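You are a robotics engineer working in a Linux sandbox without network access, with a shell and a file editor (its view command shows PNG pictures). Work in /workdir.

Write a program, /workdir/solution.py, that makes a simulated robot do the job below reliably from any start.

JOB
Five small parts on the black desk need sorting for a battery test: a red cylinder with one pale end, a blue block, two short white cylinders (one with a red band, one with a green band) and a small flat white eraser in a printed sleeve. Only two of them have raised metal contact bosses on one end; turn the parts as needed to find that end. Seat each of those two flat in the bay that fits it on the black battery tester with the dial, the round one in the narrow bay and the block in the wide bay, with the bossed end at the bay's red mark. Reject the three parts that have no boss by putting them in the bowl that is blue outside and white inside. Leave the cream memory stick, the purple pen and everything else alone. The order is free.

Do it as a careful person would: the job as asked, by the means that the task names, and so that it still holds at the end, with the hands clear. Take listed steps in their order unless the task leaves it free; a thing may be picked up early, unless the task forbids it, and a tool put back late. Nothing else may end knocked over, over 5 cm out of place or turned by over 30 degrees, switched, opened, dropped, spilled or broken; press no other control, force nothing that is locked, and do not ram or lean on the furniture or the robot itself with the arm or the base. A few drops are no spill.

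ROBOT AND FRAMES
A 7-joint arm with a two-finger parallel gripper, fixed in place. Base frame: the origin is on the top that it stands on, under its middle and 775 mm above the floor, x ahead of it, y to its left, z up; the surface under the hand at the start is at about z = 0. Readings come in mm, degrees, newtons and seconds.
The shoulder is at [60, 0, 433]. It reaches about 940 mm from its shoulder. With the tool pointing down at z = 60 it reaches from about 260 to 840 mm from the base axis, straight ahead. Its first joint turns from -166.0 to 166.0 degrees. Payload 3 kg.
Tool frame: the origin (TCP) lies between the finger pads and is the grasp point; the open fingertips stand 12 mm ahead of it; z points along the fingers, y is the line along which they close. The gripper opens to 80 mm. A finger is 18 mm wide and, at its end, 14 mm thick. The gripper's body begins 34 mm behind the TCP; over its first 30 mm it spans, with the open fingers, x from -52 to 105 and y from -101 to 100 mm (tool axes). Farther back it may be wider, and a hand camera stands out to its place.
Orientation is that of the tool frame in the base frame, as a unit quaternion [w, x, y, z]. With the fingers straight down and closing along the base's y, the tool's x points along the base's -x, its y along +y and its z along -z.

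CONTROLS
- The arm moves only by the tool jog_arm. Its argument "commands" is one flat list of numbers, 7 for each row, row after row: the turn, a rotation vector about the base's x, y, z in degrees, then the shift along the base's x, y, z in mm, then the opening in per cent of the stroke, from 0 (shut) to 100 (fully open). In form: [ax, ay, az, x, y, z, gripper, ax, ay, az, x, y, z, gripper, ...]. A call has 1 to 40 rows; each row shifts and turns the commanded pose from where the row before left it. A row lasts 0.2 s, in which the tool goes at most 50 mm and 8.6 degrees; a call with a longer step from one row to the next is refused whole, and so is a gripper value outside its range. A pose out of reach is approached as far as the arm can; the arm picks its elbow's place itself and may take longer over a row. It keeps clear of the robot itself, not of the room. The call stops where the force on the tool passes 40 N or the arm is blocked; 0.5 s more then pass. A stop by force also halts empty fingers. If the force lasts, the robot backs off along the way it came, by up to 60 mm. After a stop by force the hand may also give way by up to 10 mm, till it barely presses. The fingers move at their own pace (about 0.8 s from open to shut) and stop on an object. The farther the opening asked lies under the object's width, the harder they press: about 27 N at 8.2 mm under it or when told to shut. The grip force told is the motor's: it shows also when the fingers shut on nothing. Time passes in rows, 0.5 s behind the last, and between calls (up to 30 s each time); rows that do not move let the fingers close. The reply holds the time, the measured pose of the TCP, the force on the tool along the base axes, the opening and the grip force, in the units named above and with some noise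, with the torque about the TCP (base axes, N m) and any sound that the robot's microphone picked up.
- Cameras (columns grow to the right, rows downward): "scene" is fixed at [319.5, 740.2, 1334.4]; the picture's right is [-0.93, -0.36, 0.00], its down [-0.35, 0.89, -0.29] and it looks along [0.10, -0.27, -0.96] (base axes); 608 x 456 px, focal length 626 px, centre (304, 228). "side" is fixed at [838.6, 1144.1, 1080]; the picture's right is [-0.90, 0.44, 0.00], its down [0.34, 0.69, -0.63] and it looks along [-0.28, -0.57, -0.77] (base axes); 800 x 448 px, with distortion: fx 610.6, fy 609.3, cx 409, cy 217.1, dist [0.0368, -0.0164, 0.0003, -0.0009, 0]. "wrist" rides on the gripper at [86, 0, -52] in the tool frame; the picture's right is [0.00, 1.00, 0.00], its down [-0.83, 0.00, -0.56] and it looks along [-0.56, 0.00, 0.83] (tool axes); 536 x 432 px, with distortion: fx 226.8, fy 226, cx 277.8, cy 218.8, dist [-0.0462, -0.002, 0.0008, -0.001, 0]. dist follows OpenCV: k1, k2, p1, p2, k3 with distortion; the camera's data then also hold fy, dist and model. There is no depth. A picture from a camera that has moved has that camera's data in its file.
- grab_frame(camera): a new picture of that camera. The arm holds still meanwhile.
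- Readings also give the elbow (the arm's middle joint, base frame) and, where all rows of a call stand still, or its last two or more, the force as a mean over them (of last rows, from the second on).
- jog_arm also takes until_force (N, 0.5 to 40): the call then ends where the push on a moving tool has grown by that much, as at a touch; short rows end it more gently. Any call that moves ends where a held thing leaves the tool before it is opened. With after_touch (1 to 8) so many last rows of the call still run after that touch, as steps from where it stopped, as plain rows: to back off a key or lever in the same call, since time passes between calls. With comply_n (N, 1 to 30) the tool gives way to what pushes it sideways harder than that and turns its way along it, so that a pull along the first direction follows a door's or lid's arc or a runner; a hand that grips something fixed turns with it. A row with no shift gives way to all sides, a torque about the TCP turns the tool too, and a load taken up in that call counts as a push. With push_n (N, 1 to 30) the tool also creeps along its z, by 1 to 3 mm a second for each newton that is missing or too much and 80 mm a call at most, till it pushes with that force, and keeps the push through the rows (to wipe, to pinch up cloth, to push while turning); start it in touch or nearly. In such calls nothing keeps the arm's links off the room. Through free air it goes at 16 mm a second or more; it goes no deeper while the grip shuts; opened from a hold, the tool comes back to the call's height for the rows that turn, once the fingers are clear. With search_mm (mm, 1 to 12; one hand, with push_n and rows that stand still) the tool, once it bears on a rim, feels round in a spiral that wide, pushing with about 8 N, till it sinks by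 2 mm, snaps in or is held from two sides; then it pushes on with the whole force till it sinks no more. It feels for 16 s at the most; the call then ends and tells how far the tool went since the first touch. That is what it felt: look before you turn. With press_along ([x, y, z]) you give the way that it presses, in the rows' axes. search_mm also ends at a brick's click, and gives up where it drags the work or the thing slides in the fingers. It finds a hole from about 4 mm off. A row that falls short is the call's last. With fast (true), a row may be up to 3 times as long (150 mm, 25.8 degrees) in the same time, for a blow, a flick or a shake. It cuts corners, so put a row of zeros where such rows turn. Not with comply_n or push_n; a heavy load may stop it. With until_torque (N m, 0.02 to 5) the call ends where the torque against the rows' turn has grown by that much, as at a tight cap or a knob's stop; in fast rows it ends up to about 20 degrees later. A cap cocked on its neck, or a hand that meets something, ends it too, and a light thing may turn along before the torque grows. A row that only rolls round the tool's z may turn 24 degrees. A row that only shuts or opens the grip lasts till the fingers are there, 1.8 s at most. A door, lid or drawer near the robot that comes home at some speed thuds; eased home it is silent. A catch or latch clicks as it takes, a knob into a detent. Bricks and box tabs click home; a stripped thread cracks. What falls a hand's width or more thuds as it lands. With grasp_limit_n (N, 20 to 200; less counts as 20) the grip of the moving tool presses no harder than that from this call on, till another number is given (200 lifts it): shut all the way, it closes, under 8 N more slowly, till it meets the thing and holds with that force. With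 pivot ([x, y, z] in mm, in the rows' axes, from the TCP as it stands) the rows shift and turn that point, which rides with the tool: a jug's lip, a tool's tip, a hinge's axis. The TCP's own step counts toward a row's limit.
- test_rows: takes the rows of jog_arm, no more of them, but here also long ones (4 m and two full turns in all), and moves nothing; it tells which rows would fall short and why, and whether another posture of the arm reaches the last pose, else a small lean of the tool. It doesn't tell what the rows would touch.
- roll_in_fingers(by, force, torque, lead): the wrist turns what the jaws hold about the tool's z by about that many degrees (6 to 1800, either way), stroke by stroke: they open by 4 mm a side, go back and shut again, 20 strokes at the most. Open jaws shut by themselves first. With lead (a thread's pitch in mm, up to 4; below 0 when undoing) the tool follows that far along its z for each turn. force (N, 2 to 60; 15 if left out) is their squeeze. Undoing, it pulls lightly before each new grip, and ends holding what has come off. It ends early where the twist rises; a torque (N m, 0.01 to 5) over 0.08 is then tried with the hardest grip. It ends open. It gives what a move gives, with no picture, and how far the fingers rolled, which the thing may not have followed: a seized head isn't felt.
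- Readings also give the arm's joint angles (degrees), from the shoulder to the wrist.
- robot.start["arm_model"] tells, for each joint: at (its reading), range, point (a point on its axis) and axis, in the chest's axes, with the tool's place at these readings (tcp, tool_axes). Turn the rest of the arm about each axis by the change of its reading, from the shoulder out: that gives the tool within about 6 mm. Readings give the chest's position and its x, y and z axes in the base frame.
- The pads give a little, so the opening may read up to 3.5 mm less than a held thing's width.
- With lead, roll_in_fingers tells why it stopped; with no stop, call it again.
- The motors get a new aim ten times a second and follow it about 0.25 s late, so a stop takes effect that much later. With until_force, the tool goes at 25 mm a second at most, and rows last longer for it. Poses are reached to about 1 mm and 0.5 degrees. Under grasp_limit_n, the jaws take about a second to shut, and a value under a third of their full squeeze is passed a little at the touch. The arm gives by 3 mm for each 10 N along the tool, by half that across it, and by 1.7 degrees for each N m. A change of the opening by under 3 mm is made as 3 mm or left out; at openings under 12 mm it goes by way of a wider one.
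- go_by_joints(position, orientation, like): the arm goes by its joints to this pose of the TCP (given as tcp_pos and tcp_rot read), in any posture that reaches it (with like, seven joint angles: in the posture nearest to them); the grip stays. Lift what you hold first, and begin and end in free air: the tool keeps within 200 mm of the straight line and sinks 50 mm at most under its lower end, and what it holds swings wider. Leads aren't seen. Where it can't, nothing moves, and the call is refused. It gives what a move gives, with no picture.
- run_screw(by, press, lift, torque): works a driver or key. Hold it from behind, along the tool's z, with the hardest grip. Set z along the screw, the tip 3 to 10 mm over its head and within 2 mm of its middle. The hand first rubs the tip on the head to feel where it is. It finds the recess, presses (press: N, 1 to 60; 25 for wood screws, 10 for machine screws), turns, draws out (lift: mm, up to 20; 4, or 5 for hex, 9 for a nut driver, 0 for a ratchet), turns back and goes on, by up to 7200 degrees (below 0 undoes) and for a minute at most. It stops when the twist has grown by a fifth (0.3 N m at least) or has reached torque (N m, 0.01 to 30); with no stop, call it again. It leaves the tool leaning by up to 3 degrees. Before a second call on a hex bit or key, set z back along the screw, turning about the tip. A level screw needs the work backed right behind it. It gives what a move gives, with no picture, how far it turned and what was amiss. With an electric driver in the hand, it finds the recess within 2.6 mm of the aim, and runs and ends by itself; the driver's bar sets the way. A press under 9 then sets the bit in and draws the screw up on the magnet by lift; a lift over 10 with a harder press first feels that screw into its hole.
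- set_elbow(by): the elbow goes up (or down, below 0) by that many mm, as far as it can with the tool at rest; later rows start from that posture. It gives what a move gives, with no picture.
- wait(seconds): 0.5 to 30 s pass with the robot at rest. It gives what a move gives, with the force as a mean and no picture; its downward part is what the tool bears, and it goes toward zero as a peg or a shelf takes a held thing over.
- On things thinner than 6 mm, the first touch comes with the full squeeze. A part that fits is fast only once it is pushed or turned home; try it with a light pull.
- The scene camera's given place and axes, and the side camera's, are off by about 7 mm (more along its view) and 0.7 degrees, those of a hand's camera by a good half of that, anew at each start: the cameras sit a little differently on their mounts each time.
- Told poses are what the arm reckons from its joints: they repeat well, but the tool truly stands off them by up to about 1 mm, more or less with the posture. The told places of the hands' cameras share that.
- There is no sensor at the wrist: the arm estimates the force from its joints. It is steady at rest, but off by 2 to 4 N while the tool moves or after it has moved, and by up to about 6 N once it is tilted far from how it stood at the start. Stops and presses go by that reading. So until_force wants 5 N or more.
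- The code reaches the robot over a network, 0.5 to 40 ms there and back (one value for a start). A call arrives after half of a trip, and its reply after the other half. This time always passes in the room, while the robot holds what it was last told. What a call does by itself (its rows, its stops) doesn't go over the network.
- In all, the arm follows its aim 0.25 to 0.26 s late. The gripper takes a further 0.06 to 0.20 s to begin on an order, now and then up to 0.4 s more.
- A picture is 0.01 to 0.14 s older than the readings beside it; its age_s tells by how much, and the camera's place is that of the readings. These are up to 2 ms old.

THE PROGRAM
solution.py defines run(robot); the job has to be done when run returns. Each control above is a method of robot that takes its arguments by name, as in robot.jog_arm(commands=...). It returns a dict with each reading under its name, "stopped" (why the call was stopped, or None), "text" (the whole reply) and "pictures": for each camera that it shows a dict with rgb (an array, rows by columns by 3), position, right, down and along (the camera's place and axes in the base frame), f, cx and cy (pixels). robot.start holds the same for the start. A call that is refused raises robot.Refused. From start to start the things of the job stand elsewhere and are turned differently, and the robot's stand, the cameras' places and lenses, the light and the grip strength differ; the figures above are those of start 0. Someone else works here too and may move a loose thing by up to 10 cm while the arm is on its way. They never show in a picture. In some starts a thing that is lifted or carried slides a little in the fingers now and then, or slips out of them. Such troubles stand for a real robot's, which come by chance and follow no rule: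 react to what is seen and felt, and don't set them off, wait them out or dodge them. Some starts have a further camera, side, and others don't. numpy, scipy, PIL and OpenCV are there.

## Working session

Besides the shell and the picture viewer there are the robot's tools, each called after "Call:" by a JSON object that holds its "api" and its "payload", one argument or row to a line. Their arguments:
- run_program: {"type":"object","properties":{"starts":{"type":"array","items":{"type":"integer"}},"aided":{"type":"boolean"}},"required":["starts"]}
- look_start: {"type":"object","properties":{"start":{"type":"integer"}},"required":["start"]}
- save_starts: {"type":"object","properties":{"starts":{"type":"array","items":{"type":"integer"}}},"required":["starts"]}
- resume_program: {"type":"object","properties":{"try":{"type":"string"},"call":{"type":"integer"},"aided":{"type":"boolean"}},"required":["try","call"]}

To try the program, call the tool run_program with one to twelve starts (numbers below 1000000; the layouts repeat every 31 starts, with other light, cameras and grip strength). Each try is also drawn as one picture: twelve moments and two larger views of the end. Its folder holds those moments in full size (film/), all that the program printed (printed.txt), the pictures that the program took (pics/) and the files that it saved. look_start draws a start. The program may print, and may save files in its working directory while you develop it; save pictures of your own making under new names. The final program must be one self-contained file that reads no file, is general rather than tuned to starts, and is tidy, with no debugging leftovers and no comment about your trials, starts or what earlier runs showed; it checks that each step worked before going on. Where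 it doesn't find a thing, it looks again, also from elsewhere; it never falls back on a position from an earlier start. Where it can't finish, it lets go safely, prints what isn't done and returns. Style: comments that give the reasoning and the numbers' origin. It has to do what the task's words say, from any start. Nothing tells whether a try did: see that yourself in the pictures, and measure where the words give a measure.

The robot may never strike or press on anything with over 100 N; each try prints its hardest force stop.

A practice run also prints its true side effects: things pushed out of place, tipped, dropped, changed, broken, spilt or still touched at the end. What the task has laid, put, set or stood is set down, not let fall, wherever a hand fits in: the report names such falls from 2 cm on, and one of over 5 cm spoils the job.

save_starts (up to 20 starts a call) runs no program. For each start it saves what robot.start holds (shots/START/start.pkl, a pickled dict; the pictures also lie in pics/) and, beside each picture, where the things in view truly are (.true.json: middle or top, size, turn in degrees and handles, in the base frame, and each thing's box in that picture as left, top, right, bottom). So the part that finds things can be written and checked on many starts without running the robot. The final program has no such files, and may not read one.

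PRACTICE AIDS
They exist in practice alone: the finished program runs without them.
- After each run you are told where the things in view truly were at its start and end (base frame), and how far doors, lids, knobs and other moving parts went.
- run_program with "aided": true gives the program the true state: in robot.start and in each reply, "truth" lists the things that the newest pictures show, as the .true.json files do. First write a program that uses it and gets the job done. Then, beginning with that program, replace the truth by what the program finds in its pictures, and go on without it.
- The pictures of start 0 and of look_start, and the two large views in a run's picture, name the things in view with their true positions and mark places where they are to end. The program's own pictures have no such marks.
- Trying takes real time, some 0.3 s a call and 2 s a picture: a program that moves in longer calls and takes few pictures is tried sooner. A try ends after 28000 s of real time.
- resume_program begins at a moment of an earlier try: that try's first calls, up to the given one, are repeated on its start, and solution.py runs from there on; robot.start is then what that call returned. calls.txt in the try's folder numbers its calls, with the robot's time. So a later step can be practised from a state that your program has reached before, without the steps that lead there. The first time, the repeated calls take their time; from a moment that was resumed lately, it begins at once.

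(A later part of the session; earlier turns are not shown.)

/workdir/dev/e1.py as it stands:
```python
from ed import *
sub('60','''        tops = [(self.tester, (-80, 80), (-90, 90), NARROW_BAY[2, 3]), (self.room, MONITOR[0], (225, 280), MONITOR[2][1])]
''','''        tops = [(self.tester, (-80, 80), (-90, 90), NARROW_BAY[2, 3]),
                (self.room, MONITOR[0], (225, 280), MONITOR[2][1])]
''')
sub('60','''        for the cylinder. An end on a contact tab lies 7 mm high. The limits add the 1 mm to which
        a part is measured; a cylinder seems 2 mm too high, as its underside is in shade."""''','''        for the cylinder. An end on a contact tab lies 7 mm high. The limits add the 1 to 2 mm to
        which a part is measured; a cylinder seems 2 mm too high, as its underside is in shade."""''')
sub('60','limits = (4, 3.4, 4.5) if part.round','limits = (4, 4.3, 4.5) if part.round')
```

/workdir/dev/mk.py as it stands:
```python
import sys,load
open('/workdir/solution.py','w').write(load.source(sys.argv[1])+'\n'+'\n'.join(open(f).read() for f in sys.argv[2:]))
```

```bash
cd /workdir/dev; sed -i "s/sub('60'/sub(60/" e1.py; python3 e1.py; python3 mk.py 99; awk 'length>120' ../solution.py; grep -c "DEV" ../solution.py; cat ../src/55_match.py ../src/57_things.py
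```

```text
0
# ======================================================================================
# Finding things: a shape is drawn as the camera would see it, and moved till it matches.
# ======================================================================================

class Shape:
    """Flat faces (paint, corners anticlockwise from outside) in drawing order. The colour of
    each paint is taken from the picture, so light and colour cast don't matter; a paint's
    first word is the tone that it must then turn out to have. `size` is a part's length, width
    and height as it lies; `spot` is the middle of the bright patch by which it is first noticed."""

    def __init__(self, faces, size=(0, 0, 0), spot=(0, 0), symmetric=False):
        self.paints = list(dict.fromkeys(paint for paint, _ in faces))
        self.corners = np.concatenate([corners for _, corners in faces]).astype(float)
        ends = np.cumsum([len(corners) for _, corners in faces])
        self.faces = [(self.paints.index(paint) + 1, slice(end - len(corners), end))
                      for (paint, corners), end in zip(faces, ends)]
        self.anchors = np.array([corners[0] for _, corners in faces], float)
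        self.normals = np.array([np.cross(np.subtract(c[1], c[0]), np.subtract(c[2], c[1])) for _, c in faces])
        self.radius = norm(np.ptp(self.corners, axis=0)) / 2
        self.size, self.spot, self.symmetric = np.array(size, float), np.array(spot, float), symmetric


def circle(radius, a=0.0, b=0.0, count=12):
    angles = np.arange(count) * 360 / count
    return np.c_[a + radius * cos(angles), b + radius * sin(angles)]


def oblong(a, b):
    return np.array([(a[0], b[0]), (a[1], b[0]), (a[1], b[1]), (a[0], b[1])], float)


def flat(paint, outline, z):
    """A level face with that outline in (x, y)."""
    return [(paint, np.c_[outline, np.full(len(outline), z)])]


def cap(paint, outline, x, facing):
    """An end face with that outline in (y, z), facing along +x (1) or -x (-1)."""
    return [(paint, np.c_[np.full(len(outline), x), outline][::facing])]


def tube(paint, outline, x0, x1):
    """The sides of a body with that outline in (y, z); a list gives each side its own paint."""
    paints = [paint] * len(outline) if isinstance(paint, str) else paint
    return [(name, np.array([(x0, *a), (x0, *b), (x1, *b), (x1, *a)]))
            for name, a, b in zip(paints, outline, np.roll(outline, -1, 0))]


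def has_tone(tone, colour, ground):
    """Whether a colour is of that tone; the limits lie halfway between the tones as seen."""
    red, green, blue = colour + 10
    return {'red': red > 1.25 * max(green, blue), 'green': green > 1.08 * max(red, blue - 5),
            'blue': blue > 1.3 * red and blue > 1.05 * green, 'purple': min(red, blue) > 1.1 * green,
            'yellow': min(red, green) > 1.15 * blue,
            'pale': colour.min() > 0.65 * colour.max() and colour.mean() > 1.2 * ground.mean() + 12}.get(tone, True)


class Match(namedtuple('Match', 'shape pose quality overlap tones seen grain')):
    """A shape's best pose. `quality` is the share of the contrast near it that it explains,
    `overlap` how well it covers what stands out there, `seen` how much of it is in sight."""

    @property
    def score(self):
        return self.quality + self.overlap


# Ways in which a shape may move, as rows (shift, turn vector) in its own frame.
SLIDE, LEVEL, LEVEL_AND_UP = np.eye(6)[:2], np.eye(6)[[0, 1, 5]], np.eye(6)[[0, 1, 2, 5]]


class Window:
    """The part of a picture round a shape, binned so that drawing stays cheap."""

    def __init__(self, picture, shape, pose, slack, pixels):
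        self.picture, self.shape = picture, shape
        corners = apply(pose, shape.corners)
        self.grain = picture.grain(corners.mean(0))
        outline = picture.project(corners)
        margin = (slack + 4) / max(self.grain, 0.2) + 3
        self.corner = np.clip(outline.min(0) - margin, 0, picture.size).astype(int)
        end = np.clip(outline.max(0) + margin, 0, picture.size).astype(int)
        self.bin = max(int(np.ceil((end - self.corner).max() / pixels)), 1)
        self.columns, self.rows = (end - self.corner) // self.bin
        self.empty = min(self.columns, self.rows) < 6 or self.grain <= 0
        if not self.empty:
            self.rgb, self.usable = self.cut(picture.rgb), self.cut(picture.hidden)[..., 0] == 0
            v, u = np.mgrid[:3 * self.rows, :3 * self.columns] // 3
            self.cell = (v * self.columns + u) * (len(shape.paints) + 1)
            self.slopes = np.dstack([u / self.columns - 0.5, v / self.rows - 0.5])[::3, ::3].reshape(-1, 2)

    def cut(self, image):
        (u, v), n = self.corner, self.bin
        image = image[v:v + self.rows * n, u:u + self.columns * n]
        return image.reshape(self.rows, n, self.columns, n, -1).mean((1, 3))

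    def cover(self, pose, blur):
        """The share of each pixel that the ground and each paint take: 3 x 3 samples, blurred."""
        shape = self.shape
        outline = (self.picture.project(apply(pose, shape.corners)) - self.corner + 0.5) * 3 / self.bin - 0.5
        outline = np.round(np.clip(outline, -2000, 2000) * 16).astype(np.int32)
        facing = ((apply(inv(pose), self.picture.place) - shape.anchors) * shape.normals).sum(1) > 0
        canvas = np.zeros(self.cell.shape, np.uint8)
        for (paint, corners), drawn in zip(shape.faces, facing):
            if drawn:
                cv2.fillConvexPoly(canvas, outline[corners], paint, shift=4)
        count = len(shape.paints) + 1
        shares = np.bincount((self.cell + canvas).ravel(), minlength=self.rows * self.columns * count)
        shares = shares.reshape(self.rows, self.columns, count).astype(np.float32) / 9
        return cv2.GaussianBlur(shares, (0, 0), np.hypot(blur, 0.8 / self.bin)).reshape(-1, count)


def moved(pose, motion):
    step = shift(*motion[:3])
    step[:3, :3] = Rotation.from_rotvec(motion[3:]).as_matrix()
    return pose @ step


def match(picture, shape, pose, freedom=LEVEL, slack=6, pixels=90, blurs=(3, 3, 2, 1.5, 1, 0, 0, 0)):
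    """Move the shape from about `pose` till it explains the picture best, by one Gauss-Newton
    step at each of the blurs. Returns a Match, or None if the shape is out of sight."""
    window = Window(picture, shape, pose, slack, pixels)
    if window.empty:
        return None
    pixel = window.grain * window.bin
    freedom = freedom * np.repeat([1, 1.5 / shape.radius], 3)       # a unit moves the rim by about 1 mm
    ring = np.ones((2 * int(3.5 / pixel + 1.5) + 1,) * 2, np.uint8)
    trust = 1.0
    for blur in (*blurs, None):
        usable = window.usable.astype(np.float32)
        image = window.rgb * usable[..., None]
        if blur:        # what is hidden must not bleed into the rest
            image = cv2.GaussianBlur(image, (0, 0), blur) / (cv2.GaussianBlur(usable, (0, 0), blur)[..., None] + 1e-6)
        image, cover = image.reshape(-1, 3), window.cover(pose, blur or 0)
        body = 1 - cover[:, 0]
        near = cv2.dilate((body > 0.2).reshape(usable.shape).astype(np.uint8), ring).ravel() * usable.ravel()
        if body @ near < 4:
            return None
        weight = near * trust
        basis = np.c_[cover, window.slopes * cover[:, :1]]
        gram = (basis.T * weight) @ basis + 0.05 * np.eye(basis.shape[1])
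        mean = weight @ image / weight.sum()
        colours = mean + np.linalg.solve(gram, (basis.T * weight) @ (image - mean))
        colours[-2:] -= mean
        error = image - basis @ colours
        contrast = ((image - colours[0] - window.slopes @ colours[-2:]) ** 2).sum(1)
        if blur is None:
            break
        # Clutter beside the thing and highlights on it count for little.
        trust = 1 / (1 + (error ** 2).sum(1) / (0.3 * (near * body) @ contrast / (near @ body) + 1))
        probe = pixel * (0.5 + 0.3 * blur)
        rates = np.array([(window.cover(moved(pose, probe * way), blur) - window.cover(moved(pose, -probe * way), blur))
                          @ colours[:-2] for way in freedom]) / (2 * probe)
        # The part of a move that other colours would explain as well says nothing about the pose.
        rates = (rates - basis @ np.linalg.solve(gram, (basis.T * weight) @ rates)).reshape(len(freedom), -1)
        weighted = rates * np.repeat(near * trust, 3)
        normal = weighted @ rates.T
        damping = (0.003 * normal.diagonal().max() + 1e-6) * np.eye(len(freedom))
        step = np.linalg.solve(normal + damping, weighted @ error.ravel())
        step *= min(1.0, pixel * (2 + blur) / (norm(step) + 1e-9))
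        pose = moved(pose, step @ freedom)
    areas = near @ cover
    least = max(3, 0.003 * areas[1:].sum())
    shown = {paint: colours[i + 1] for i, paint in enumerate(shape.paints) if areas[i + 1] > least}
    tones = all(has_tone(paint.split()[0], shown.get(paint, colours[0]), colours[0]) for paint in shape.paints)
    outline = picture.project(apply(pose, shape.corners))
    whole, drawn = (cv2.contourArea(cv2.convexHull(points.astype(np.float32)))
                    for points in (outline, np.clip(outline, 0, picture.size)))
    seen = (body @ near) / body.sum() * drawn / max(whole, 1e-6)
    there = contrast > 0.1 * (near * body) @ contrast / (near @ body)
    overlap = near @ (there & (body > 0.3)) / (near @ (there | (body > 0.3)) + 1e-6)
    quality = 1 - near @ (error ** 2).sum(1) / (near @ contrast + 1e-6)
    return Match(shape, pose, quality, overlap, tones, seen, window.grain)


def top_view(picture, frame, x, y, z, cell):
    """The picture as a map of the level z over the ranges x, y of a frame: (colours, which
    cells it shows, the cells' places)."""
    v, u = np.mgrid[y[0]:y[1]:cell, x[0]:x[1]:cell]
    places = apply(frame, np.dstack([u, v, np.full(u.shape, z)]))
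    pixels = picture.project(places).astype(np.float32)
    hidden = cv2.remap(picture.hidden.astype(np.uint8), pixels, None, cv2.INTER_NEAREST, borderValue=1)
    return cv2.remap(picture.rgb, pixels, None, cv2.INTER_LINEAR), hidden == 0, places


def standing_out(colours, shown, reach):
    """How much brighter each cell is than the ground within `reach` cells (a top-hat filter)."""
    bright = np.where(shown, np.sqrt(cv2.GaussianBlur(colours.max(-1), (0, 0), 0.6)), 99).astype(np.float32)
    ground = cv2.morphologyEx(bright, cv2.MORPH_OPEN, np.ones((reach, reach)))
    return np.where(shown & (ground < 99), np.maximum(bright - ground - 0.7, 0), 0).astype(np.float32)


def bright_spots(picture, frame, x, y, z, width, most):
    """Level poses of the patches about that wide which stand out most, x along their length."""
    colours, shown, places = top_view(picture, frame, x, y, z, width / 6)
    excess = cv2.morphologyEx(standing_out(colours, shown, 25), cv2.MORPH_OPEN, np.ones((3, 3)))      # no thin lines
    response = cv2.GaussianBlur(excess, (0, 0), 3)
    rows, columns = np.nonzero((response == cv2.dilate(response, np.ones((7, 7)))) & (response > 0.5))
    spots = []
    for i in np.argsort(-response[rows, columns])[:3 * most]:
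        around = np.s_[max(rows[i] - 24, 0):rows[i] + 25, max(columns[i] - 24, 0):columns[i] + 25]
        middle, core = places[rows[i], columns[i]], np.maximum(excess[around] - 0.5 * response[rows[i], columns[i]], 0)
        for _ in range(4):
            weight = core * np.exp(-(norm(places[around] - middle, axis=-1) / (1.7 * width)) ** 4)
            middle = np.tensordot(weight, places[around], 2) / (weight.sum() + 1e-9)
        offsets = (places[around] - middle) @ [1, 1j, 0]
        if all(norm(spot[:2, 3] - middle[:2]) > width / 2 for spot in spots):
            spots.append(level(*middle[:2], np.degrees(np.angle((weight * offsets ** 2).sum())) / 2))
    return spots[:most]


def recognise(picture, shape, spot, height):
    """The best match of a shape whose middle lies at that height, begun from a bright spot."""
    turns = (0, 90) if shape.symmetric else (0, 180, 90, 270)
    starts = [spot @ level(0, 0, angle, height) @ shift(*-shape.spot) for angle in turns]
    rough = [match(picture, shape, pose, slack=10, pixels=45, blurs=(2, 1.5, 1, 0.5)) for pose in starts]
    rough = [m for m in rough if m]
    if not rough:
        return None
    return match(picture, shape, max(rough, key=lambda m: m.quality + 0.1 * m.tones).pose, blurs=(1.5, 1, 0, 0, 0))
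# ======================================================================================
# What the things look like. The measures are from close pictures of them.
# ======================================================================================

def fuse_shape(band):
    body = circle(4.7)
    return Shape(cap('dark end', body, -18.7, -1) + cap('dark other end', body, 18.7, 1)
                 + tube('metal cap', body, -18.7, 18.7) + tube('pale body', body, -10.7, 10.7)
                 + tube(band + ' band', body, -3.3, 3.3), (38, 10, 10), symmetric=True)


def cell_shape():
    """The red cylinder is a cell, with one boss on its pale end."""
    body, boss = circle(7), circle(2.6, count=6)
    return Shape(cap('metal rim', body, -24, -1) + cap('dark foot', 0.9 * body, -24, -1)
                 + cap('dark head', body, 24.5, 1)
                 + tube('metal boss', boss, 24.5, 26.3) + cap('metal boss', boss, 26.3, 1)
                 + tube('metal rim', body, -24, -23.4) + tube('red body', body, -23.4, 13.8)
                 + tube('pale end', body, 13.8, 24.5), (49, 14, 14))


def block_shape(on_edge=False):
    """The blue block is a battery with two bosses on one end."""
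    y, z = (8.3, 12.7) if on_edge else (12.7, 8.3)
    body, faces = oblong((-y, y), (-z, z)), []
    for offset in (-6.4, 6.4):
        boss = circle(2.8, *((0, offset) if on_edge else (offset, 0)), count=6)
        faces += tube('metal boss', boss, 20, 24) + cap('metal boss', boss, 24, 1)
    faces = (cap('dark foot', body, -24, -1) + cap('dark head', body, 20, 1) + faces
             + tube(['under', 'left side', 'blue top', 'right side'], body, -24, 20))
    if on_edge:
        return Shape(faces, (48, 17, 26))
    return Shape(faces + flat('large print', oblong((-13, 0.7), (-9, 9)), z)
                 + flat('small print', oblong((11, 14.3), (-10.5, 10.5)), z), (48, 26, 17))


def eraser_shape(on_edge=False):
    body = oblong((-3.3, 3.3), (-6.5, 6.5)) if on_edge else oblong((-6.6, 6.6), (-3.5, 3))
    return Shape(cap('one end', body, -18.2, -1) + cap('other end', body, 18.2, 1)
                 + tube(['under', 'left side', 'pale top', 'right side'], body, -18.2, 18.2),
                 (37, 7, 13) if on_edge else (37, 13, 7), symmetric=True)


def stick_shape():
    body, plug = circle(1, count=8) * [9.6, 6], oblong((-5.3, 5.3), (-1.5, 1.5))
    faces = tube('plug', plug, 15, 27) + cap('plug', plug, 27, 1)
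    for size, x0, x1 in ((0.65, -26.5, 15), (1, -23.5, 12)):
        faces += cap('body end', size * body, x0, -1) + cap('body end', size * body, x1, 1)
        faces += tube(['left', 'top', 'top', 'right'] * 2, size * body, x0, x1)
    return Shape(faces, (53, 18, 14), spot=(-4, 0))


def pen_tip_shape():
    body = circle(4.5)
    faces = cap('end', body, -12, -1) + tube('pale tip', body, -12, 12) + tube('purple barrel', body, 12, 45)
    return Shape(faces, (57, 10, 10))


def cross(x, y, z):
    return (flat('red cross', oblong((x - 5, x + 5), (y - 1.4, y + 1.4)), z)
            + flat('red cross', oblong((x - 1.4, x + 1.4), (y - 5, y + 5)), z))


def minus(x, y, z):
    return flat('pale minus', oblong((x - 5, x + 5), (y - 1.4, y + 1.4)), z)


def button(x, y, z):
    upright = shift(x, y, z) @ turn('y', -90)
    return [(paint, apply(upright, corners)) for paint, corners in
            tube('button side', circle(9.5, count=16), -6, 0) + cap('red button', circle(9.5, count=16), 0, 1)]


def screw(x, y, z):
    return flat('pale screw', circle(2.4, x, y), z)


def note(x, z):
    square = np.c_[oblong((-37, 37), (-37, 37)), np.zeros(4)]
    return f'yellow note at {x}', apply(shift(x, 239.4, z) @ turn('x', 90), square)


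# The tester's marks, with their places in its frame.
MARKS = [(Shape(faces(0, 0, 0)), np.array(place)) for faces, place in (
    (cross, (-40, -45, 37.6)), (cross, (32, -44, 37.6)), (minus, (-40, -7, 37.6)), (minus, (32, -8, 37.6)),
    (button, (47.8, 51.5, 41)),
    (screw, (-63.9, -73.9, 36.3)), (screw, (63.9, 73.9, 36.3)), (screw, (63.9, -73.9, 36.3)))]
TESTER_SHAPE = Shape(flat('pale dial', oblong((-59.3, 14.5), (37.5, 72.2)), 39) + button(47.8, 51.5, 41)
                     + [('mark', corners) for _, corners in cross(-40, -45, 37.6) + cross(32, -44, 37.6)],
                     spot=(-22.4, 54.9))
NOTES_SHAPE = Shape([note(x, z) for x, z in NOTES[2:]])      # those near the monitor's end, where room is tight


def find_bowl(picture, room, least=0.65):
    """The bowl's middle, as the place with most of a bright-to-dark rim round it, or None."""
    cell, pad = 2.5, 33
    colours, shown, places = top_view(picture, room, (-800, 450), (-230, 600), BOWL_HEIGHT, cell)
    white = np.sqrt(cv2.GaussianBlur(colours.min(-1), (0, 0), 0.6))
    rows, columns = white.shape

    def at(image, offset):
        u, v = np.round(offset / cell).astype(int) + pad
        return image[v:v + rows - 2 * pad, u:u + columns - 2 * pad]

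    votes, count = 0, 0
    for way in circle(1, count=48):
        inner, outer = way * (BOWL_RADIUS - 7), way * (BOWL_RADIUS + 3)
        both = at(shown, inner) & at(shown, outer)
        votes, count = votes + both * np.clip((at(white, inner) - at(white, outer)) / 2.5, -1, 1), count + both
    score = cv2.GaussianBlur(votes / np.maximum(count, 28), (0, 0), 1.0)
    best = np.unravel_index(np.argmax(score), score.shape)
    return places[pad:, pad:][best] * [1, 1, 0] if score[best] > least else None


def find_tester(picture, room):
    """The tester's pose, from its dial and button, or None. Other things score under 0.6."""
    spots = bright_spots(picture, room, (-700, 350), (-140, 500), 40, 40, 20)
    found = [m for m in (recognise(picture, TESTER_SHAPE, spot, 0) for spot in spots)
             if m and m.tones and m.quality > 0.7 and m.seen > 0.6]
    return max(found, key=lambda m: m.quality).pose if found else None


def find_marks(picture, tester):
    """The marks seen near where the tester's pose puts them: (picture, place, pixel, grain)."""
    found = [(place, match(picture, shape, tester @ shift(*place), SLIDE, slack=4, blurs=(2, 1.5, 1, 1, 0, 0, 0)))
             for shape, place in MARKS]
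    return [(picture, place, picture.project(m.pose[:3, 3]), m.grain) for place, m in found
            if m and m.tones and m.seen > 0.95 and m.quality > 0.6]


def fit_marks(marks, tester, tester_doubt, mount, mount_doubt=np.zeros(6)):
    """The tester's pose and the camera's mount that put the marks where they were seen, and
    how many marks then agree within a mm. The doubts say how far each number may be off."""
    def poses(x):
        return tester @ level(*x[:3] * tester_doubt), moved(mount, x[3:] * mount_doubt)

    def errors(x):
        T, M = poses(x)
        return np.reshape([(picture.project(apply(T, place), picture.tool @ M) - pixel) * grain
                           for picture, place, pixel, grain in marks], (-1, 2))

    # A mark is found to about 0.4 mm.
    x = least_squares(lambda x: np.r_[errors(x).ravel() / 0.4, x], np.zeros(9), loss='soft_l1').x
    return (*poses(x), int((norm(errors(x), axis=1) < 1).sum()))


def find_clutter(picture, part):
    """Points on all that shows bright on the desk round a part: cord, pen, stick, other parts.
    What is under 2.5 mm wide is the desk's stitching; what is over 6 mm wide counts as 14 high."""
    colours, shown, places = top_view(picture, part.pose, (-54, 54), (-54, 54), CORD - part.pose[2, 3], 0.8)
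    own = np.array([part.solid()]) + [0, 0, 0, 0, 0, 2.5, 2.5, 1, 0, 0]
    free = np.isinf(cast(picture.place, unit(places - picture.place), own)[..., 0])
    excess = standing_out(colours, shown, 39)
    bright = ((excess > max(0.45 * np.percentile(excess[~free], 85), 1)) & free).astype(np.uint8)
    bright, thick = (cv2.morphologyEx(bright, cv2.MORPH_OPEN, cv2.getStructuringElement(cv2.MORPH_ELLIPSE, (n, n)))
                     for n in (4, 9))
    # A thick thing's dim corners reach 3 mm further than what shows bright.
    thick = cv2.dilate(thick, cv2.getStructuringElement(cv2.MORPH_ELLIPSE, (9, 9)))
    return [(x, y, z) for cells, heights in ((bright, [CORD]), (thick, [7, 14]))
            for x, y, _ in places[::3, ::3][cells[::3, ::3] > 0] for z in heights]


def find_slide(picture, part, hold):
    """How far along its length the held part lies from where `hold` puts it. The fingers
    shade it unevenly, so only the hues are compared, not the brightness."""
    hues = copy(picture)
    blurred = cv2.GaussianBlur(picture.rgb, (0, 0), 0.7)
    hues.rgb, hues.hidden = 500 * blurred / (blurred.sum(-1, keepdims=True) + 100), picture.robot
    expected = picture.tool @ inv(hold)
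    found = [m for m in (match(hues, part.shape, expected @ shift(guess), SLIDE, blurs=(1, 0, 0, 0))
                         for guess in np.arange(-10.5, 11, 3)) if m]
    return (inv(expected) @ max(found, key=lambda m: m.quality).pose)[0, 3] if found else 0.0


def new_in_bowl(before, after, bowl):
    """The area in mm2 of the bowl's floor that differs between two pictures from one pose."""
    (old, old_shown, places), (new, new_shown, _) = (top_view(p, shift(*bowl), (-60, 60), (-60, 60), 14, 1.0)
                                                     for p in (before, after))
    floor = old_shown & new_shown & (norm(places[..., :2] - bowl[:2], axis=-1) < 55)
    if not floor.any():
        return 0
    change = np.log(cv2.GaussianBlur(new, (0, 0), 1.0) + 20) - np.log(cv2.GaussianBlur(old, (0, 0), 1.0) + 20)
    return int((np.abs(change[floor] - np.median(change[floor], 0)).max(-1) > 0.12).sum())
```

Call:
{"api": "run_program", "payload": {
  "starts": [229,245,243,223,200,201,202,203,204,207]
}}

```text
start 229: the program ran to its end; ended at 367 s after 165 calls; force stops 0; side effects: none; picture: runs/037_start229/film.png
truly, at the start (base frame, mm): aa cell middle [314.0, 353.0, 7.0], turned 25.0 degrees; tester cell bay top [222.0, 231.0, 37.0], turned -135.0 degrees; nine volt battery middle [354.0, 252.0, 9.0], turned 65.0 degrees; tester nine volt bay top [171.0, 180.0, 37.0], turned -135.0 degrees; cartridge fuse middle [382.0, 325.0, 5.0], turned -135.0 degrees; cereal bowl middle [417.0, 446.0, 34.0], turned -135.0 degrees; cartridge fuse middle [230.0, 340.0, 5.0], turned -115.0 degrees; eraser middle [426.0, -6.0, 4.0], turned 4.0 degrees; computer power button middle [390.0, 6.0, 239.0], slid to -0.0 (shut 0.0, open 3.0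); sticky note middle [484.0, 118.0, 70.0], turned -135.0 degrees; battery tester middle [212.0, 184.0, 23.0], turned -135.0 degrees; sticky note middle [428.0, 62.0, 69.0], turned -135.0 degrees; battery tester button middle [215.0, 113.0, 38.0], slid to -0.0 (shut 0.0, open 3.0); pen middle [441.0, 248.0, 5.0], turned -129.0 degrees; sticky note middle [552.0, 185.0, 62.0], turned -135.0 degrees; white charging cord middle [521.0, 247.0, 2.0]
truly, at the end (base frame, mm): aa cell middle [224.0, 229.0, 46.0], turned -133.0 degrees; tester cell bay top [222.0, 231.0, 37.0], turned -135.0 degrees; nine volt battery middle [172.0, 180.0, 48.0], turned -133.0 degrees; tester nine volt bay top [171.0, 180.0, 37.0], turned -135.0 degrees; cartridge fuse middle [415.0, 431.0, 13.0], turned -53.0 degrees; cereal bowl middle [417.0, 446.0, 34.0], turned -135.0 degrees; cartridge fuse middle [433.0, 427.0, 13.0], turned 130.0 degrees; eraser middle [407.0, 460.0, 12.0], turned 8.0 degrees; headphones middle [624.0, 497.0, 44.0], turned 177.0 degrees; pen middle [441.0, 248.0, 5.0], turned -129.0 degrees; white charging cord middle [521.0, 247.0, 2.0]; middle desk drawer middle [463.0, 409.0, -89.0], slid to 0.0 (shut 0.0, open 312.0); sticky note middle [672.0, 306.0, 62.0], turned -135.0 degrees; sticky note middle [552.0, 185.0, 62.0], turned -135.0 degrees; sticky note middle [484.0, 118.0, 70.0], turned -135.0 degrees; sticky note middle [745.0, 378.0, 62.0], turned -135.0 degrees
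truly, parts that move: computer power button slides from 0 (shut) to 3 (open) mm: -0 at the start, -0 to -0 on the way, -0 at the end; battery tester button slides from 0 (shut) to 3 (open) mm: -0 at the start, -0 to -0 on the way, -0 at the end; camera record button slides from 0 (shut) to 3 (open) mm: -0 at the start, -0 to -0 on the way, -0 at the end; battery tester needle turns from 0 (shut) to 76 (open) degrees: -0 at the start, -0 to -0 on the way, -0 at the end; middle desk drawer slides from 0 (shut) to 312 (open) mm: 0 at the start, 0 to 0 on the way, 0 at the end; right desk drawer slides from 0 (shut) to 312 (open) mm: 0 at the start, 0 to 0 on the way, 0 at the end

start 245: the program ran to its end; ended at 456 s after 173 calls; force stops 0; side effects: none; picture: runs/037_start245/film.png
truly, at the start (base frame, mm): aa cell middle [314.0, 353.0, 7.0], turned 25.0 degrees; tester cell bay top [222.0, 231.0, 37.0], turned -135.0 degrees; nine volt battery middle [354.0, 252.0, 9.0], turned 65.0 degrees; tester nine volt bay top [171.0, 180.0, 37.0], turned -135.0 degrees; cartridge fuse middle [382.0, 325.0, 5.0], turned -135.0 degrees; cereal bowl middle [417.0, 446.0, 34.0], turned -135.0 degrees; cartridge fuse middle [230.0, 340.0, 5.0], turned -115.0 degrees; eraser middle [425.0, -2.0, 4.0], turned -104.0 degrees; sticky note middle [484.0, 118.0, 70.0], turned -135.0 degrees; sticky note middle [552.0, 185.0, 62.0], turned -135.0 degrees; sticky note middle [428.0, 62.0, 69.0], turned -135.0 degrees; sticky note middle [672.0, 306.0, 62.0], turned -135.0 degrees; white charging cord middle [521.0, 247.0, 2.0]; memory stick middle [392.0, -42.0, 7.0], turned -115.0 degrees
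truly, at the end (base frame, mm): aa cell middle [222.0, 229.0, 46.0], turned -136.0 degrees; tester cell bay top [222.0, 231.0, 37.0], turned -135.0 degrees; nine volt battery middle [172.0, 180.0, 48.0], turned -135.0 degrees; tester nine volt bay top [171.0, 180.0, 37.0], turned -135.0 degrees; cartridge fuse middle [436.0, 430.0, 13.0], turned -39.0 degrees; cereal bowl middle [417.0, 446.0, 34.0], turned -135.0 degrees; cartridge fuse middle [406.0, 448.0, 13.0], turned 78.0 degrees; eraser middle [412.0, 462.0, 12.0], turned 169.0 degrees; battery tester middle [212.0, 184.0, 23.0], turned -135.0 degrees; battery tester button middle [215.0, 113.0, 38.0], slid to -0.0 (shut 0.0, open 3.0); pen middle [441.0, 248.0, 5.0], turned -129.0 degrees; sticky note middle [484.0, 118.0, 70.0], turned -135.0 degrees; sticky note middle [428.0, 62.0, 69.0], turned -135.0 degrees; sticky note middle [552.0, 185.0, 62.0], turned -135.0 degrees; white charging cord middle [521.0, 247.0, 2.0]; camera record button middle [239.0, -31.0, 45.0], slid to -0.0 (shut 0.0, open 3.0)
truly, parts that move: middle desk drawer slides from 0 (shut) to 312 (open) mm: 0 at the start, 0 to 0 on the way, 0 at the end; battery tester button slides from 0 (shut) to 3 (open) mm: -0 at the start, -0 to -0 on the way, -0 at the end; camera record button slides from 0 (shut) to 3 (open) mm: -0 at the start, -0 to -0 on the way, -0 at the end; battery tester needle turns from 0 (shut) to 76 (open) degrees: -0 at the start, -0 to -0 on the way, -0 at the end; right desk drawer slides from 0 (shut) to 312 (open) mm: 0 at the start, 0 to 0 on the way, 0 at the end; piano a sharp one key slides from 0 (shut) to 9 (open) mm: -0 at the start, -0 to -0 on the way, -0 at the end; piano a one key slides from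 0 (shut) to 9 (open) mm: -0 at the start, -0 to -0 on the way, -0 at the end; piano c sharp two key slides from 0 (shut) to 9 (open) mm: -0 at the start, -0 to -0 on the way, -0 at the end
Trouble with the eraser: it is not where it was.

start 243: the program ran to its end; ended at 362 s after 156 calls; force stops 0; side effects: none; picture: runs/037_start243/film.png
truly, at the start (base frame, mm): aa cell middle [314.0, 353.0, 7.0], turned 25.0 degrees; tester cell bay top [222.0, 231.0, 37.0], turned -135.0 degrees; nine volt battery middle [354.0, 252.0, 9.0], turned 65.0 degrees; tester nine volt bay top [171.0, 180.0, 37.0], turned -135.0 degrees; cartridge fuse middle [382.0, 325.0, 5.0], turned -135.0 degrees; cereal bowl middle [417.0, 446.0, 34.0], turned -135.0 degrees; cartridge fuse middle [230.0, 340.0, 5.0], turned -115.0 degrees; eraser middle [597.0, 40.0, 4.0], turned 99.0 degrees; computer power button middle [390.0, 6.0, 239.0], slid to -0.0 (shut 0.0, open 3.0); sticky note middle [428.0, 62.0, 69.0], turned -135.0 degrees; right speaker middle [284.0, -202.0, 193.0], turned -155.0 degrees; sticky note middle [484.0, 118.0, 70.0], turned -135.0 degrees; camera record button middle [239.0, -31.0, 45.0], slid to -0.0 (shut 0.0, open 3.0); battery tester button middle [215.0, 113.0, 38.0], slid to -0.0 (shut 0.0, open 3.0); pocket camera middle [244.0, -18.0, 21.0], turned -129.0 degrees; memory stick middle [392.0, -42.0, 7.0], turned -115.0 degrees
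truly, at the end (base frame, mm): aa cell middle [223.0, 228.0, 46.0], turned -133.0 degrees; tester cell bay top [222.0, 231.0, 37.0], turned -135.0 degrees; nine volt battery middle [171.0, 180.0, 48.0], turned -134.0 degrees; tester nine volt bay top [171.0, 180.0, 37.0], turned -135.0 degrees; cartridge fuse middle [396.0, 435.0, 13.0], turned 21.0 degrees; cereal bowl middle [417.0, 446.0, 34.0], turned -135.0 degrees; cartridge fuse middle [437.0, 439.0, 13.0], turned 177.0 degrees; eraser middle [414.0, 455.0, 12.0], turned -102.0 degrees; pen middle [441.0, 248.0, 5.0], turned -129.0 degrees; headphones middle [624.0, 497.0, 44.0], turned 177.0 degrees; middle desk drawer middle [463.0, 409.0, -89.0], slid to 0.0 (shut 0.0, open 312.0); battery tester middle [212.0, 184.0, 23.0], turned -135.0 degrees; white charging cord middle [521.0, 247.0, 2.0]
truly, parts that move: computer power button slides from 0 (shut) to 3 (open) mm: -0 at the start, -0 to -0 on the way, -0 at the end; camera record button slides from 0 (shut) to 3 (open) mm: -0 at the start, -0 to -0 on the way, -0 at the end; battery tester button slides from 0 (shut) to 3 (open) mm: -0 at the start, -0 to -0 on the way, -0 at the end; battery tester needle turns from 0 (shut) to 76 (open) degrees: -0 at the start, -0 to -0 on the way, -0 at the end; right desk drawer slides from 0 (shut) to 312 (open) mm: 0 at the start, 0 to 0 on the way, 0 at the end; middle desk drawer slides from 0 (shut) to 312 (open) mm: 0 at the start, 0 to 0 on the way, 0 at the end; piano a sharp one key slides from 0 (shut) to 9 (open) mm: -0 at the start, -0 to -0 on the way, -0 at the end; piano a one key slides from 0 (shut) to 9 (open) mm: -0 at the start, -0 to -0 on the way, -0 at the end

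start 223: the program ran to its end; ended at 408 s after 164 calls; force stops 0; side effects: none; picture: runs/037_start223/film.png
truly, at the start (base frame, mm): aa cell middle [314.0, 353.0, 7.0], turned 25.0 degrees; tester cell bay top [222.0, 231.0, 37.0], turned -135.0 degrees; nine volt battery middle [354.0, 252.0, 9.0], turned 65.0 degrees; tester nine volt bay top [171.0, 180.0, 37.0], turned -135.0 degrees; cartridge fuse middle [382.0, 325.0, 5.0], turned -135.0 degrees; cereal bowl middle [417.0, 446.0, 34.0], turned -135.0 degrees; cartridge fuse middle [230.0, 340.0, 5.0], turned -115.0 degrees; eraser middle [581.0, 74.0, 4.0], turned -30.0 degrees; computer power button middle [390.0, 6.0, 239.0], slid to -0.0 (shut 0.0, open 3.0); sticky note middle [428.0, 62.0, 69.0], turned -135.0 degrees; sticky note middle [484.0, 118.0, 70.0], turned -135.0 degrees; battery tester button middle [215.0, 113.0, 38.0], slid to -0.0 (shut 0.0, open 3.0); right speaker middle [284.0, -202.0, 193.0], turned -155.0 degrees; camera record button middle [239.0, -31.0, 45.0], slid to -0.0 (shut 0.0, open 3.0); pocket camera middle [244.0, -18.0, 21.0], turned -129.0 degrees; battery tester middle [212.0, 184.0, 23.0], turned -135.0 degrees
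truly, at the end (base frame, mm): aa cell middle [223.0, 231.0, 46.0], turned -136.0 degrees; tester cell bay top [222.0, 231.0, 37.0], turned -135.0 degrees; nine volt battery middle [170.0, 180.0, 48.0], turned -134.0 degrees; tester nine volt bay top [171.0, 180.0, 37.0], turned -135.0 degrees; cartridge fuse middle [404.0, 426.0, 13.0], turned 62.0 degrees; cereal bowl middle [417.0, 446.0, 34.0], turned -135.0 degrees; cartridge fuse middle [404.0, 437.0, 19.0], turned 144.0 degrees; eraser middle [430.0, 448.0, 12.0], turned 82.0 degrees; headphones middle [624.0, 497.0, 44.0], turned 177.0 degrees; pen middle [441.0, 248.0, 5.0], turned -129.0 degrees; middle desk drawer middle [463.0, 409.0, -89.0], slid to 0.0 (shut 0.0, open 312.0); white charging cord middle [521.0, 247.0, 2.0]; sticky note middle [672.0, 306.0, 62.0], turned -135.0 degrees; sticky note middle [552.0, 185.0, 62.0], turned -135.0 degrees; sticky note middle [745.0, 378.0, 62.0], turned -135.0 degrees; sticky note middle [484.0, 118.0, 70.0], turned -135.0 degrees
truly, parts that move: computer power button slides from 0 (shut) to 3 (open) mm: -0 at the start, -0 to -0 on the way, -0 at the end; battery tester button slides from 0 (shut) to 3 (open) mm: -0 at the start, -0 to -0 on the way, -0 at the end; camera record button slides from 0 (shut) to 3 (open) mm: -0 at the start, -0 to -0 on the way, -0 at the end; battery tester needle turns from 0 (shut) to 76 (open) degrees: -0 at the start, -0 to -0 on the way, -0 at the end; middle desk drawer slides from 0 (shut) to 312 (open) mm: 0 at the start, 0 to 0 on the way, 0 at the end; piano a sharp one key slides from 0 (shut) to 9 (open) mm: -0 at the start, -0 to -0 on the way, -0 at the end; piano a one key slides from 0 (shut) to 9 (open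) mm: -0 at the start, -0 to -0 on the way, -0 at the end; interface mute button slides from 0 (shut) to 3 (open) mm: -0 at the start, -0 to -0 on the way, -0 at the end

start 200: the program ran to its end; ended at 418 s after 198 calls; force stops 0; side effects: none; picture: runs/037_start200/film.png
truly, at the start (base frame, mm): aa cell middle [472.0, 27.0, 7.0], turned -20.0 degrees; tester cell bay top [320.0, 6.0, 37.0], turned 180.0 degrees; nine volt battery middle [428.0, -73.0, 9.0], turned 20.0 degrees; tester nine volt bay top [248.0, 6.0, 37.0], turned 180.0 degrees; cartridge fuse middle [500.0, -41.0, 5.0], turned 180.0 degrees; cereal bowl middle [610.0, 20.0, 34.0], turned 180.0 degrees; cartridge fuse middle [404.0, 78.0, 5.0], turned -160.0 degrees; eraser middle [250.0, -160.0, 4.0], turned -157.0 degrees; battery tester middle [280.0, -20.0, 23.0], turned 180.0 degrees; battery tester button middle [232.0, -72.0, 38.0], slid to -0.0 (shut 0.0, open 3.0); computer power button middle [280.0, -271.0, 239.0], slid to -0.0 (shut 0.0, open 3.0)
truly, at the end (base frame, mm): aa cell middle [317.0, 5.0, 46.0], turned -180.0 degrees; tester cell bay top [320.0, 6.0, 37.0], turned 180.0 degrees; nine volt battery middle [249.0, 6.0, 48.0], turned -180.0 degrees; tester nine volt bay top [248.0, 6.0, 37.0], turned 180.0 degrees; cartridge fuse middle [602.0, 39.0, 13.0], turned -85.0 degrees; cereal bowl middle [610.0, 20.0, 34.0], turned 180.0 degrees; cartridge fuse middle [605.0, 21.0, 13.0], turned 85.0 degrees; eraser middle [600.0, 10.0, 18.0], turned -58.0 degrees; pen middle [487.0, -137.0, 5.0], turned -174.0 degrees; headphones middle [793.0, -91.0, 44.0], turned 132.0 degrees; white charging cord middle [543.0, -194.0, 2.0]; middle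 desk drawer middle [616.0, -39.0, -89.0], slid to 0.0 (shut 0.0, open 312.0); sticky note middle [521.0, -260.0, 62.0], turned 180.0 degrees; battery tester middle [280.0, -20.0, 23.0], turned 180.0 degrees; sticky note middle [691.0, -260.0, 62.0], turned 180.0 degrees; sticky note middle [425.0, -260.0, 70.0], turned 180.0 degrees
truly, parts that move: battery tester button slides from 0 (shut) to 3 (open) mm: -0 at the start, -0 to -0 on the way, -0 at the end; computer power button slides from 0 (shut) to 3 (open) mm: -0 at the start, -0 to -0 on the way, -0 at the end; camera record button slides from 0 (shut) to 3 (open) mm: -0 at the start, -0 to -0 on the way, -0 at the end; battery tester needle turns from 0 (shut) to 76 (open) degrees: -0 at the start, -0 to -0 on the way, -0 at the end; middle desk drawer slides from 0 (shut) to 312 (open) mm: 0 at the start, 0 to 0 on the way, 0 at the end; piano a sharp one key slides from 0 (shut) to 9 (open) mm: -0 at the start, -0 to -0 on the way, -0 at the end; piano a one key slides from 0 (shut) to 9 (open) mm: -0 at the start, -0 to -0 on the way, -0 at the end; right desk drawer slides from 0 (shut) to 312 (open) mm: 0 at the start, 0 to 0 on the way, 0 at the end
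Trouble with the blue block: it did not go into its bay.

start 201: the program ran to its end; ended at 322 s after 143 calls; force stops 0; side effects: none; picture: runs/037_start201/film.png
truly, at the start (base frame, mm): aa cell middle [353.0, -314.0, 7.0], turned -65.0 degrees; tester cell bay top [231.0, -222.0, 37.0], turned 135.0 degrees; nine volt battery middle [251.0, -354.0, 9.0], turned -25.0 degrees; tester nine volt bay top [180.0, -171.0, 37.0], turned 135.0 degrees; cartridge fuse middle [325.0, -383.0, 5.0], turned 135.0 degrees; cereal bowl middle [445.0, -417.0, 34.0], turned 135.0 degrees; cartridge fuse middle [340.0, -230.0, 5.0], turned 155.0 degrees; eraser middle [303.0, -255.0, 4.0], turned -30.0 degrees
truly, at the end (base frame, mm): aa cell middle [231.0, -221.0, 46.0], turned 135.0 degrees; tester cell bay top [231.0, -222.0, 37.0], turned 135.0 degrees; nine volt battery middle [180.0, -171.0, 48.0], turned 135.0 degrees; tester nine volt bay top [180.0, -171.0, 37.0], turned 135.0 degrees; cartridge fuse middle [434.0, -428.0, 13.0], turned -12.0 degrees; cereal bowl middle [445.0, -417.0, 34.0], turned 135.0 degrees; cartridge fuse middle [435.0, -399.0, 13.0], turned -74.0 degrees; eraser middle [447.0, -412.0, 18.0], turned -59.0 degrees; headphones middle [497.0, -624.0, 44.0], turned 87.0 degrees; pen middle [248.0, -441.0, 5.0], turned 141.0 degrees; middle desk drawer middle [408.0, -463.0, -89.0], slid to 0.0 (shut 0.0, open 312.0); white charging cord middle [246.0, -521.0, 2.0]; sticky note middle [306.0, -672.0, 62.0], turned 135.0 degrees; sticky note middle [185.0, -552.0, 62.0], turned 135.0 degrees; battery tester middle [184.0, -212.0, 23.0], turned 135.0 degrees; sticky note middle [117.0, -484.0, 70.0],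 turned 135.0 degrees
truly, parts that move: computer power button slides from 0 (shut) to 3 (open) mm: -0 at the start, -0 to -0 on the way, -0 at the end; battery tester button slides from 0 (shut) to 3 (open) mm: -0 at the start, -0 to -0 on the way, -0 at the end; camera record button slides from 0 (shut) to 3 (open) mm: -0 at the start, -0 to -0 on the way, -0 at the end; right desk drawer slides from 0 (shut) to 312 (open) mm: 0 at the start, 0 to 0 on the way, 0 at the end; battery tester needle turns from 0 (shut) to 76 (open) degrees: -0 at the start, -0 to -0 on the way, -0 at the end; middle desk drawer slides from 0 (shut) to 312 (open) mm: 0 at the start, 0 to 0 on the way, 0 at the end; piano a sharp one key slides from 0 (shut) to 9 (open) mm: -0 at the start, -0 to -0 on the way, -0 at the end; piano a one key slides from 0 (shut) to 9 (open) mm: -0 at the start, -0 to -0 on the way, -0 at the end

start 202: the program ran to its end; ended at 338 s after 145 calls; force stops 0; side effects: none; picture: runs/037_start202/film.png
truly, at the start (base frame, mm): aa cell middle [353.0, -314.0, 7.0], turned -65.0 degrees; tester cell bay top [231.0, -222.0, 37.0], turned 135.0 degrees; nine volt battery middle [251.0, -354.0, 9.0], turned -25.0 degrees; tester nine volt bay top [180.0, -171.0, 37.0], turned 135.0 degrees; cartridge fuse middle [325.0, -383.0, 5.0], turned 135.0 degrees; cereal bowl middle [445.0, -417.0, 34.0], turned 135.0 degrees; cartridge fuse middle [340.0, -230.0, 5.0], turned 155.0 degrees; eraser middle [10.0, -318.0, 4.0], turned -173.0 degrees
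truly, at the end (base frame, mm): aa cell middle [230.0, -223.0, 46.0], turned 135.0 degrees; tester cell bay top [231.0, -222.0, 37.0], turned 135.0 degrees; nine volt battery middle [181.0, -172.0, 48.0], turned 135.0 degrees; tester nine volt bay top [180.0, -171.0, 37.0], turned 135.0 degrees; cartridge fuse middle [433.0, -402.0, 13.0], turned 105.0 degrees; cereal bowl middle [445.0, -417.0, 34.0], turned 135.0 degrees; cartridge fuse middle [444.0, -416.0, 13.0], turned 128.0 degrees; eraser middle [457.0, -425.0, 15.0], turned -132.0 degrees; headphones middle [497.0, -624.0, 44.0], turned 87.0 degrees; pen middle [248.0, -441.0, 5.0], turned 141.0 degrees; middle desk drawer middle [408.0, -463.0, -89.0], slid to 0.0 (shut 0.0, open 312.0); white charging cord middle [246.0, -521.0, 2.0]; sticky note middle [306.0, -672.0, 62.0], turned 135.0 degrees; sticky note middle [185.0, -552.0, 62.0], turned 135.0 degrees; sticky note middle [378.0, -745.0, 62.0], turned 135.0 degrees; sticky note middle [117.0, -484.0, 70.0], turned 135.0 degrees
truly, parts that move: computer power button slides from 0 (shut) to 3 (open) mm: -0 at the start, -0 to -0 on the way, -0 at the end; battery tester button slides from 0 (shut) to 3 (open) mm: -0 at the start, -0 to -0 on the way, -0 at the end; camera record button slides from 0 (shut) to 3 (open) mm: -0 at the start, -0 to -0 on the way, -0 at the end; battery tester needle turns from 0 (shut) to 76 (open) degrees: -0 at the start, -0 to -0 on the way, -0 at the end; right desk drawer slides from 0 (shut) to 312 (open) mm: 0 at the start, 0 to 0 on the way, 0 at the end; middle desk drawer slides from 0 (shut) to 312 (open) mm: 0 at the start, 0 to 0 on the way, 0 at the end; piano a sharp one key slides from 0 (shut) to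 9 (open) mm: -0 at the start, -0 to -0 on the way, -0 at the end

start 203: the program ran to its end; ended at 326 s after 138 calls; force stops 0; side effects: none; picture: runs/037_start203/film.png
truly, at the start (base frame, mm): aa cell middle [353.0, -314.0, 7.0], turned -65.0 degrees; tester cell bay top [231.0, -222.0, 37.0], turned 135.0 degrees; nine volt battery middle [251.0, -354.0, 9.0], turned -25.0 degrees; tester nine volt bay top [180.0, -171.0, 37.0], turned 135.0 degrees; cartridge fuse middle [325.0, -383.0, 5.0], turned 135.0 degrees; cereal bowl middle [445.0, -417.0, 34.0], turned 135.0 degrees; cartridge fuse middle [340.0, -230.0, 5.0], turned 155.0 degrees; eraser middle [202.0, -511.0, 4.0], turned -96.0 degrees
truly, at the end (base frame, mm): aa cell middle [231.0, -223.0, 46.0], turned 135.0 degrees; tester cell bay top [231.0, -222.0, 37.0], turned 135.0 degrees; nine volt battery middle [180.0, -172.0, 48.0], turned 134.0 degrees; tester nine volt bay top [180.0, -171.0, 37.0], turned 135.0 degrees; cartridge fuse middle [423.0, -415.0, 13.0], turned 3.0 degrees; cereal bowl middle [445.0, -417.0, 34.0], turned 135.0 degrees; cartridge fuse middle [441.0, -419.0, 18.0], turned -32.0 degrees; eraser middle [449.0, -401.0, 19.0], turned -79.0 degrees; headphones middle [497.0, -624.0, 44.0], turned 87.0 degrees; pen middle [248.0, -441.0, 5.0], turned 141.0 degrees; middle desk drawer middle [408.0, -463.0, -89.0], slid to 0.0 (shut 0.0, open 312.0); white charging cord middle [246.0, -521.0, 2.0]; battery tester middle [184.0, -212.0, 23.0], turned 135.0 degrees
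truly, parts that move: computer power button slides from 0 (shut) to 3 (open) mm: -0 at the start, -0 to -0 on the way, -0 at the end; battery tester button slides from 0 (shut) to 3 (open) mm: -0 at the start, -0 to -0 on the way, -0 at the end; camera record button slides from 0 (shut) to 3 (open) mm: -0 at the start, -0 to -0 on the way, -0 at the end; right desk drawer slides from 0 (shut) to 312 (open) mm: 0 at the start, 0 to 0 on the way, 0 at the end; battery tester needle turns from 0 (shut) to 76 (open) degrees: -0 at the start, -0 to -0 on the way, -0 at the end; middle desk drawer slides from 0 (shut) to 312 (open) mm: 0 at the start, 0 to 0 on the way, 0 at the end; piano a sharp one key slides from 0 (shut) to 9 (open) mm: -0 at the start, -0 to -0 on the way, -0 at the end

start 204: the program ran to its end; ended at 358 s after 155 calls; force stops 0; side effects: none; picture: runs/037_start204/film.png
truly, at the start (base frame, mm): aa cell middle [314.0, 353.0, 7.0], turned 25.0 degrees; tester cell bay top [222.0, 231.0, 37.0], turned -135.0 degrees; nine volt battery middle [354.0, 252.0, 9.0], turned 65.0 degrees; tester nine volt bay top [171.0, 180.0, 37.0], turned -135.0 degrees; cartridge fuse middle [382.0, 325.0, 5.0], turned -135.0 degrees; cereal bowl middle [417.0, 446.0, 34.0], turned -135.0 degrees; cartridge fuse middle [230.0, 340.0, 5.0], turned -115.0 degrees; eraser middle [544.0, 81.0, 4.0], turned 68.0 degrees; computer power button middle [390.0, 6.0, 239.0], slid to -0.0 (shut 0.0, open 3.0); battery tester middle [212.0, 184.0, 23.0], turned -135.0 degrees; sticky note middle [484.0, 118.0, 70.0], turned -135.0 degrees; pen middle [441.0, 248.0, 5.0], turned -129.0 degrees; battery tester button middle [215.0, 113.0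, 38.0], slid to -0.0 (shut 0.0, open 3.0); sticky note middle [428.0, 62.0, 69.0], turned -135.0 degrees; sticky note middle [552.0, 185.0, 62.0], turned -135.0 degrees; white charging cord middle [521.0, 247.0, 2.0]
truly, at the end (base frame, mm): aa cell middle [224.0, 229.0, 46.0], turned -134.0 degrees; tester cell bay top [222.0, 231.0, 37.0], turned -135.0 degrees; nine volt battery middle [172.0, 181.0, 48.0], turned -135.0 degrees; tester nine volt bay top [171.0, 180.0, 37.0], turned -135.0 degrees; cartridge fuse middle [393.0, 447.0, 13.0], turned -7.0 degrees; cereal bowl middle [417.0, 446.0, 34.0], turned -135.0 degrees; cartridge fuse middle [419.0, 438.0, 13.0], turned -1.0 degrees; eraser middle [406.0, 455.0, 21.0], turned -43.0 degrees; pen middle [441.0, 248.0, 5.0], turned -129.0 degrees; headphones middle [624.0, 497.0, 44.0], turned 177.0 degrees; white charging cord middle [521.0, 247.0, 2.0]; middle desk drawer middle [463.0, 409.0, -89.0], slid to 0.0 (shut 0.0, open 312.0); sticky note middle [552.0, 185.0, 62.0], turned -135.0 degrees; battery tester middle [212.0, 184.0, 23.0], turned -135.0 degrees; sticky note middle [672.0, 306.0, 62.0], turned -135.0 degrees; sticky note middle [484.0, 118.0, 70.0], turned -135.0 degrees
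truly, parts that move: computer power button slides from 0 (shut) to 3 (open) mm: -0 at the start, -0 to -0 on the way, -0 at the end; battery tester button slides from 0 (shut) to 3 (open) mm: -0 at the start, -0 to -0 on the way, -0 at the end; camera record button slides from 0 (shut) to 3 (open) mm: -0 at the start, -0 to -0 on the way, -0 at the end; battery tester needle turns from 0 (shut) to 76 (open) degrees: -0 at the start, -0 to -0 on the way, -0 at the end; middle desk drawer slides from 0 (shut) to 312 (open) mm: 0 at the start, 0 to 0 on the way, 0 at the end; piano a sharp one key slides from 0 (shut) to 9 (open) mm: -0 at the start, -0 to -0 on the way, -0 at the end; piano a one key slides from 0 (shut) to 9 (open) mm: -0 at the start, -0 to -0 on the way, -0 at the end; piano c sharp two key slides from 0 (shut) to 9 (open) mm: -0 at the start, -0 to -0 on the way, -0 at the end

start 207: the program ran to its end; ended at 314 s after 137 calls; force stops 0; side effects: none; picture: runs/037_start207/film.png
truly, at the start (base frame, mm): aa cell middle [353.0, -314.0, 7.0], turned -65.0 degrees; tester cell bay top [231.0, -222.0, 37.0], turned 135.0 degrees; nine volt battery middle [251.0, -354.0, 9.0], turned -25.0 degrees; tester nine volt bay top [180.0, -171.0, 37.0], turned 135.0 degrees; cartridge fuse middle [325.0, -383.0, 5.0], turned 135.0 degrees; cereal bowl middle [445.0, -417.0, 34.0], turned 135.0 degrees; cartridge fuse middle [340.0, -230.0, 5.0], turned 155.0 degrees; eraser middle [361.0, -496.0, 4.0], turned -165.0 degrees
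truly, at the end (base frame, mm): aa cell middle [231.0, -222.0, 46.0], turned 135.0 degrees; tester cell bay top [231.0, -222.0, 37.0], turned 135.0 degrees; nine volt battery middle [180.0, -171.0, 48.0], turned 135.0 degrees; tester nine volt bay top [180.0, -171.0, 37.0], turned 135.0 degrees; cartridge fuse middle [451.0, -434.0, 13.0], turned -33.0 degrees; cereal bowl middle [445.0, -417.0, 34.0], turned 135.0 degrees; cartridge fuse middle [428.0, -403.0, 13.0], turned -48.0 degrees; eraser middle [438.0, -417.0, 12.0], turned -142.0 degrees; pen middle [248.0, -441.0, 5.0], turned 141.0 degrees; headphones middle [497.0, -624.0, 44.0], turned 87.0 degrees; white charging cord middle [246.0, -521.0, 2.0]; sticky note middle [185.0, -552.0, 62.0], turned 135.0 degrees; middle desk drawer middle [408.0, -463.0, -89.0], slid to 0.0 (shut 0.0, open 312.0); sticky note middle [306.0, -672.0, 62.0], turned 135.0 degrees; sticky note middle [117.0, -484.0, 70.0], turned 135.0 degrees; battery tester middle [184.0, -212.0, 23.0], turned 135.0 degrees
truly, parts that move: computer power button slides from 0 (shut) to 3 (open) mm: -0 at the start, -0 to -0 on the way, -0 at the end; battery tester button slides from 0 (shut) to 3 (open) mm: -0 at the start, -0 to -0 on the way, -0 at the end; camera record button slides from 0 (shut) to 3 (open) mm: -0 at the start, -0 to -0 on the way, -0 at the end; battery tester needle turns from 0 (shut) to 76 (open) degrees: -0 at the start, -0 to -0 on the way, -0 at the end; middle desk drawer slides from 0 (shut) to 312 (open) mm: 0 at the start, 0 to 0 on the way, 0 at the end; right desk drawer slides from 0 (shut) to 312 (open) mm: 0 at the start, 0 to 0 on the way, 0 at the end
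```

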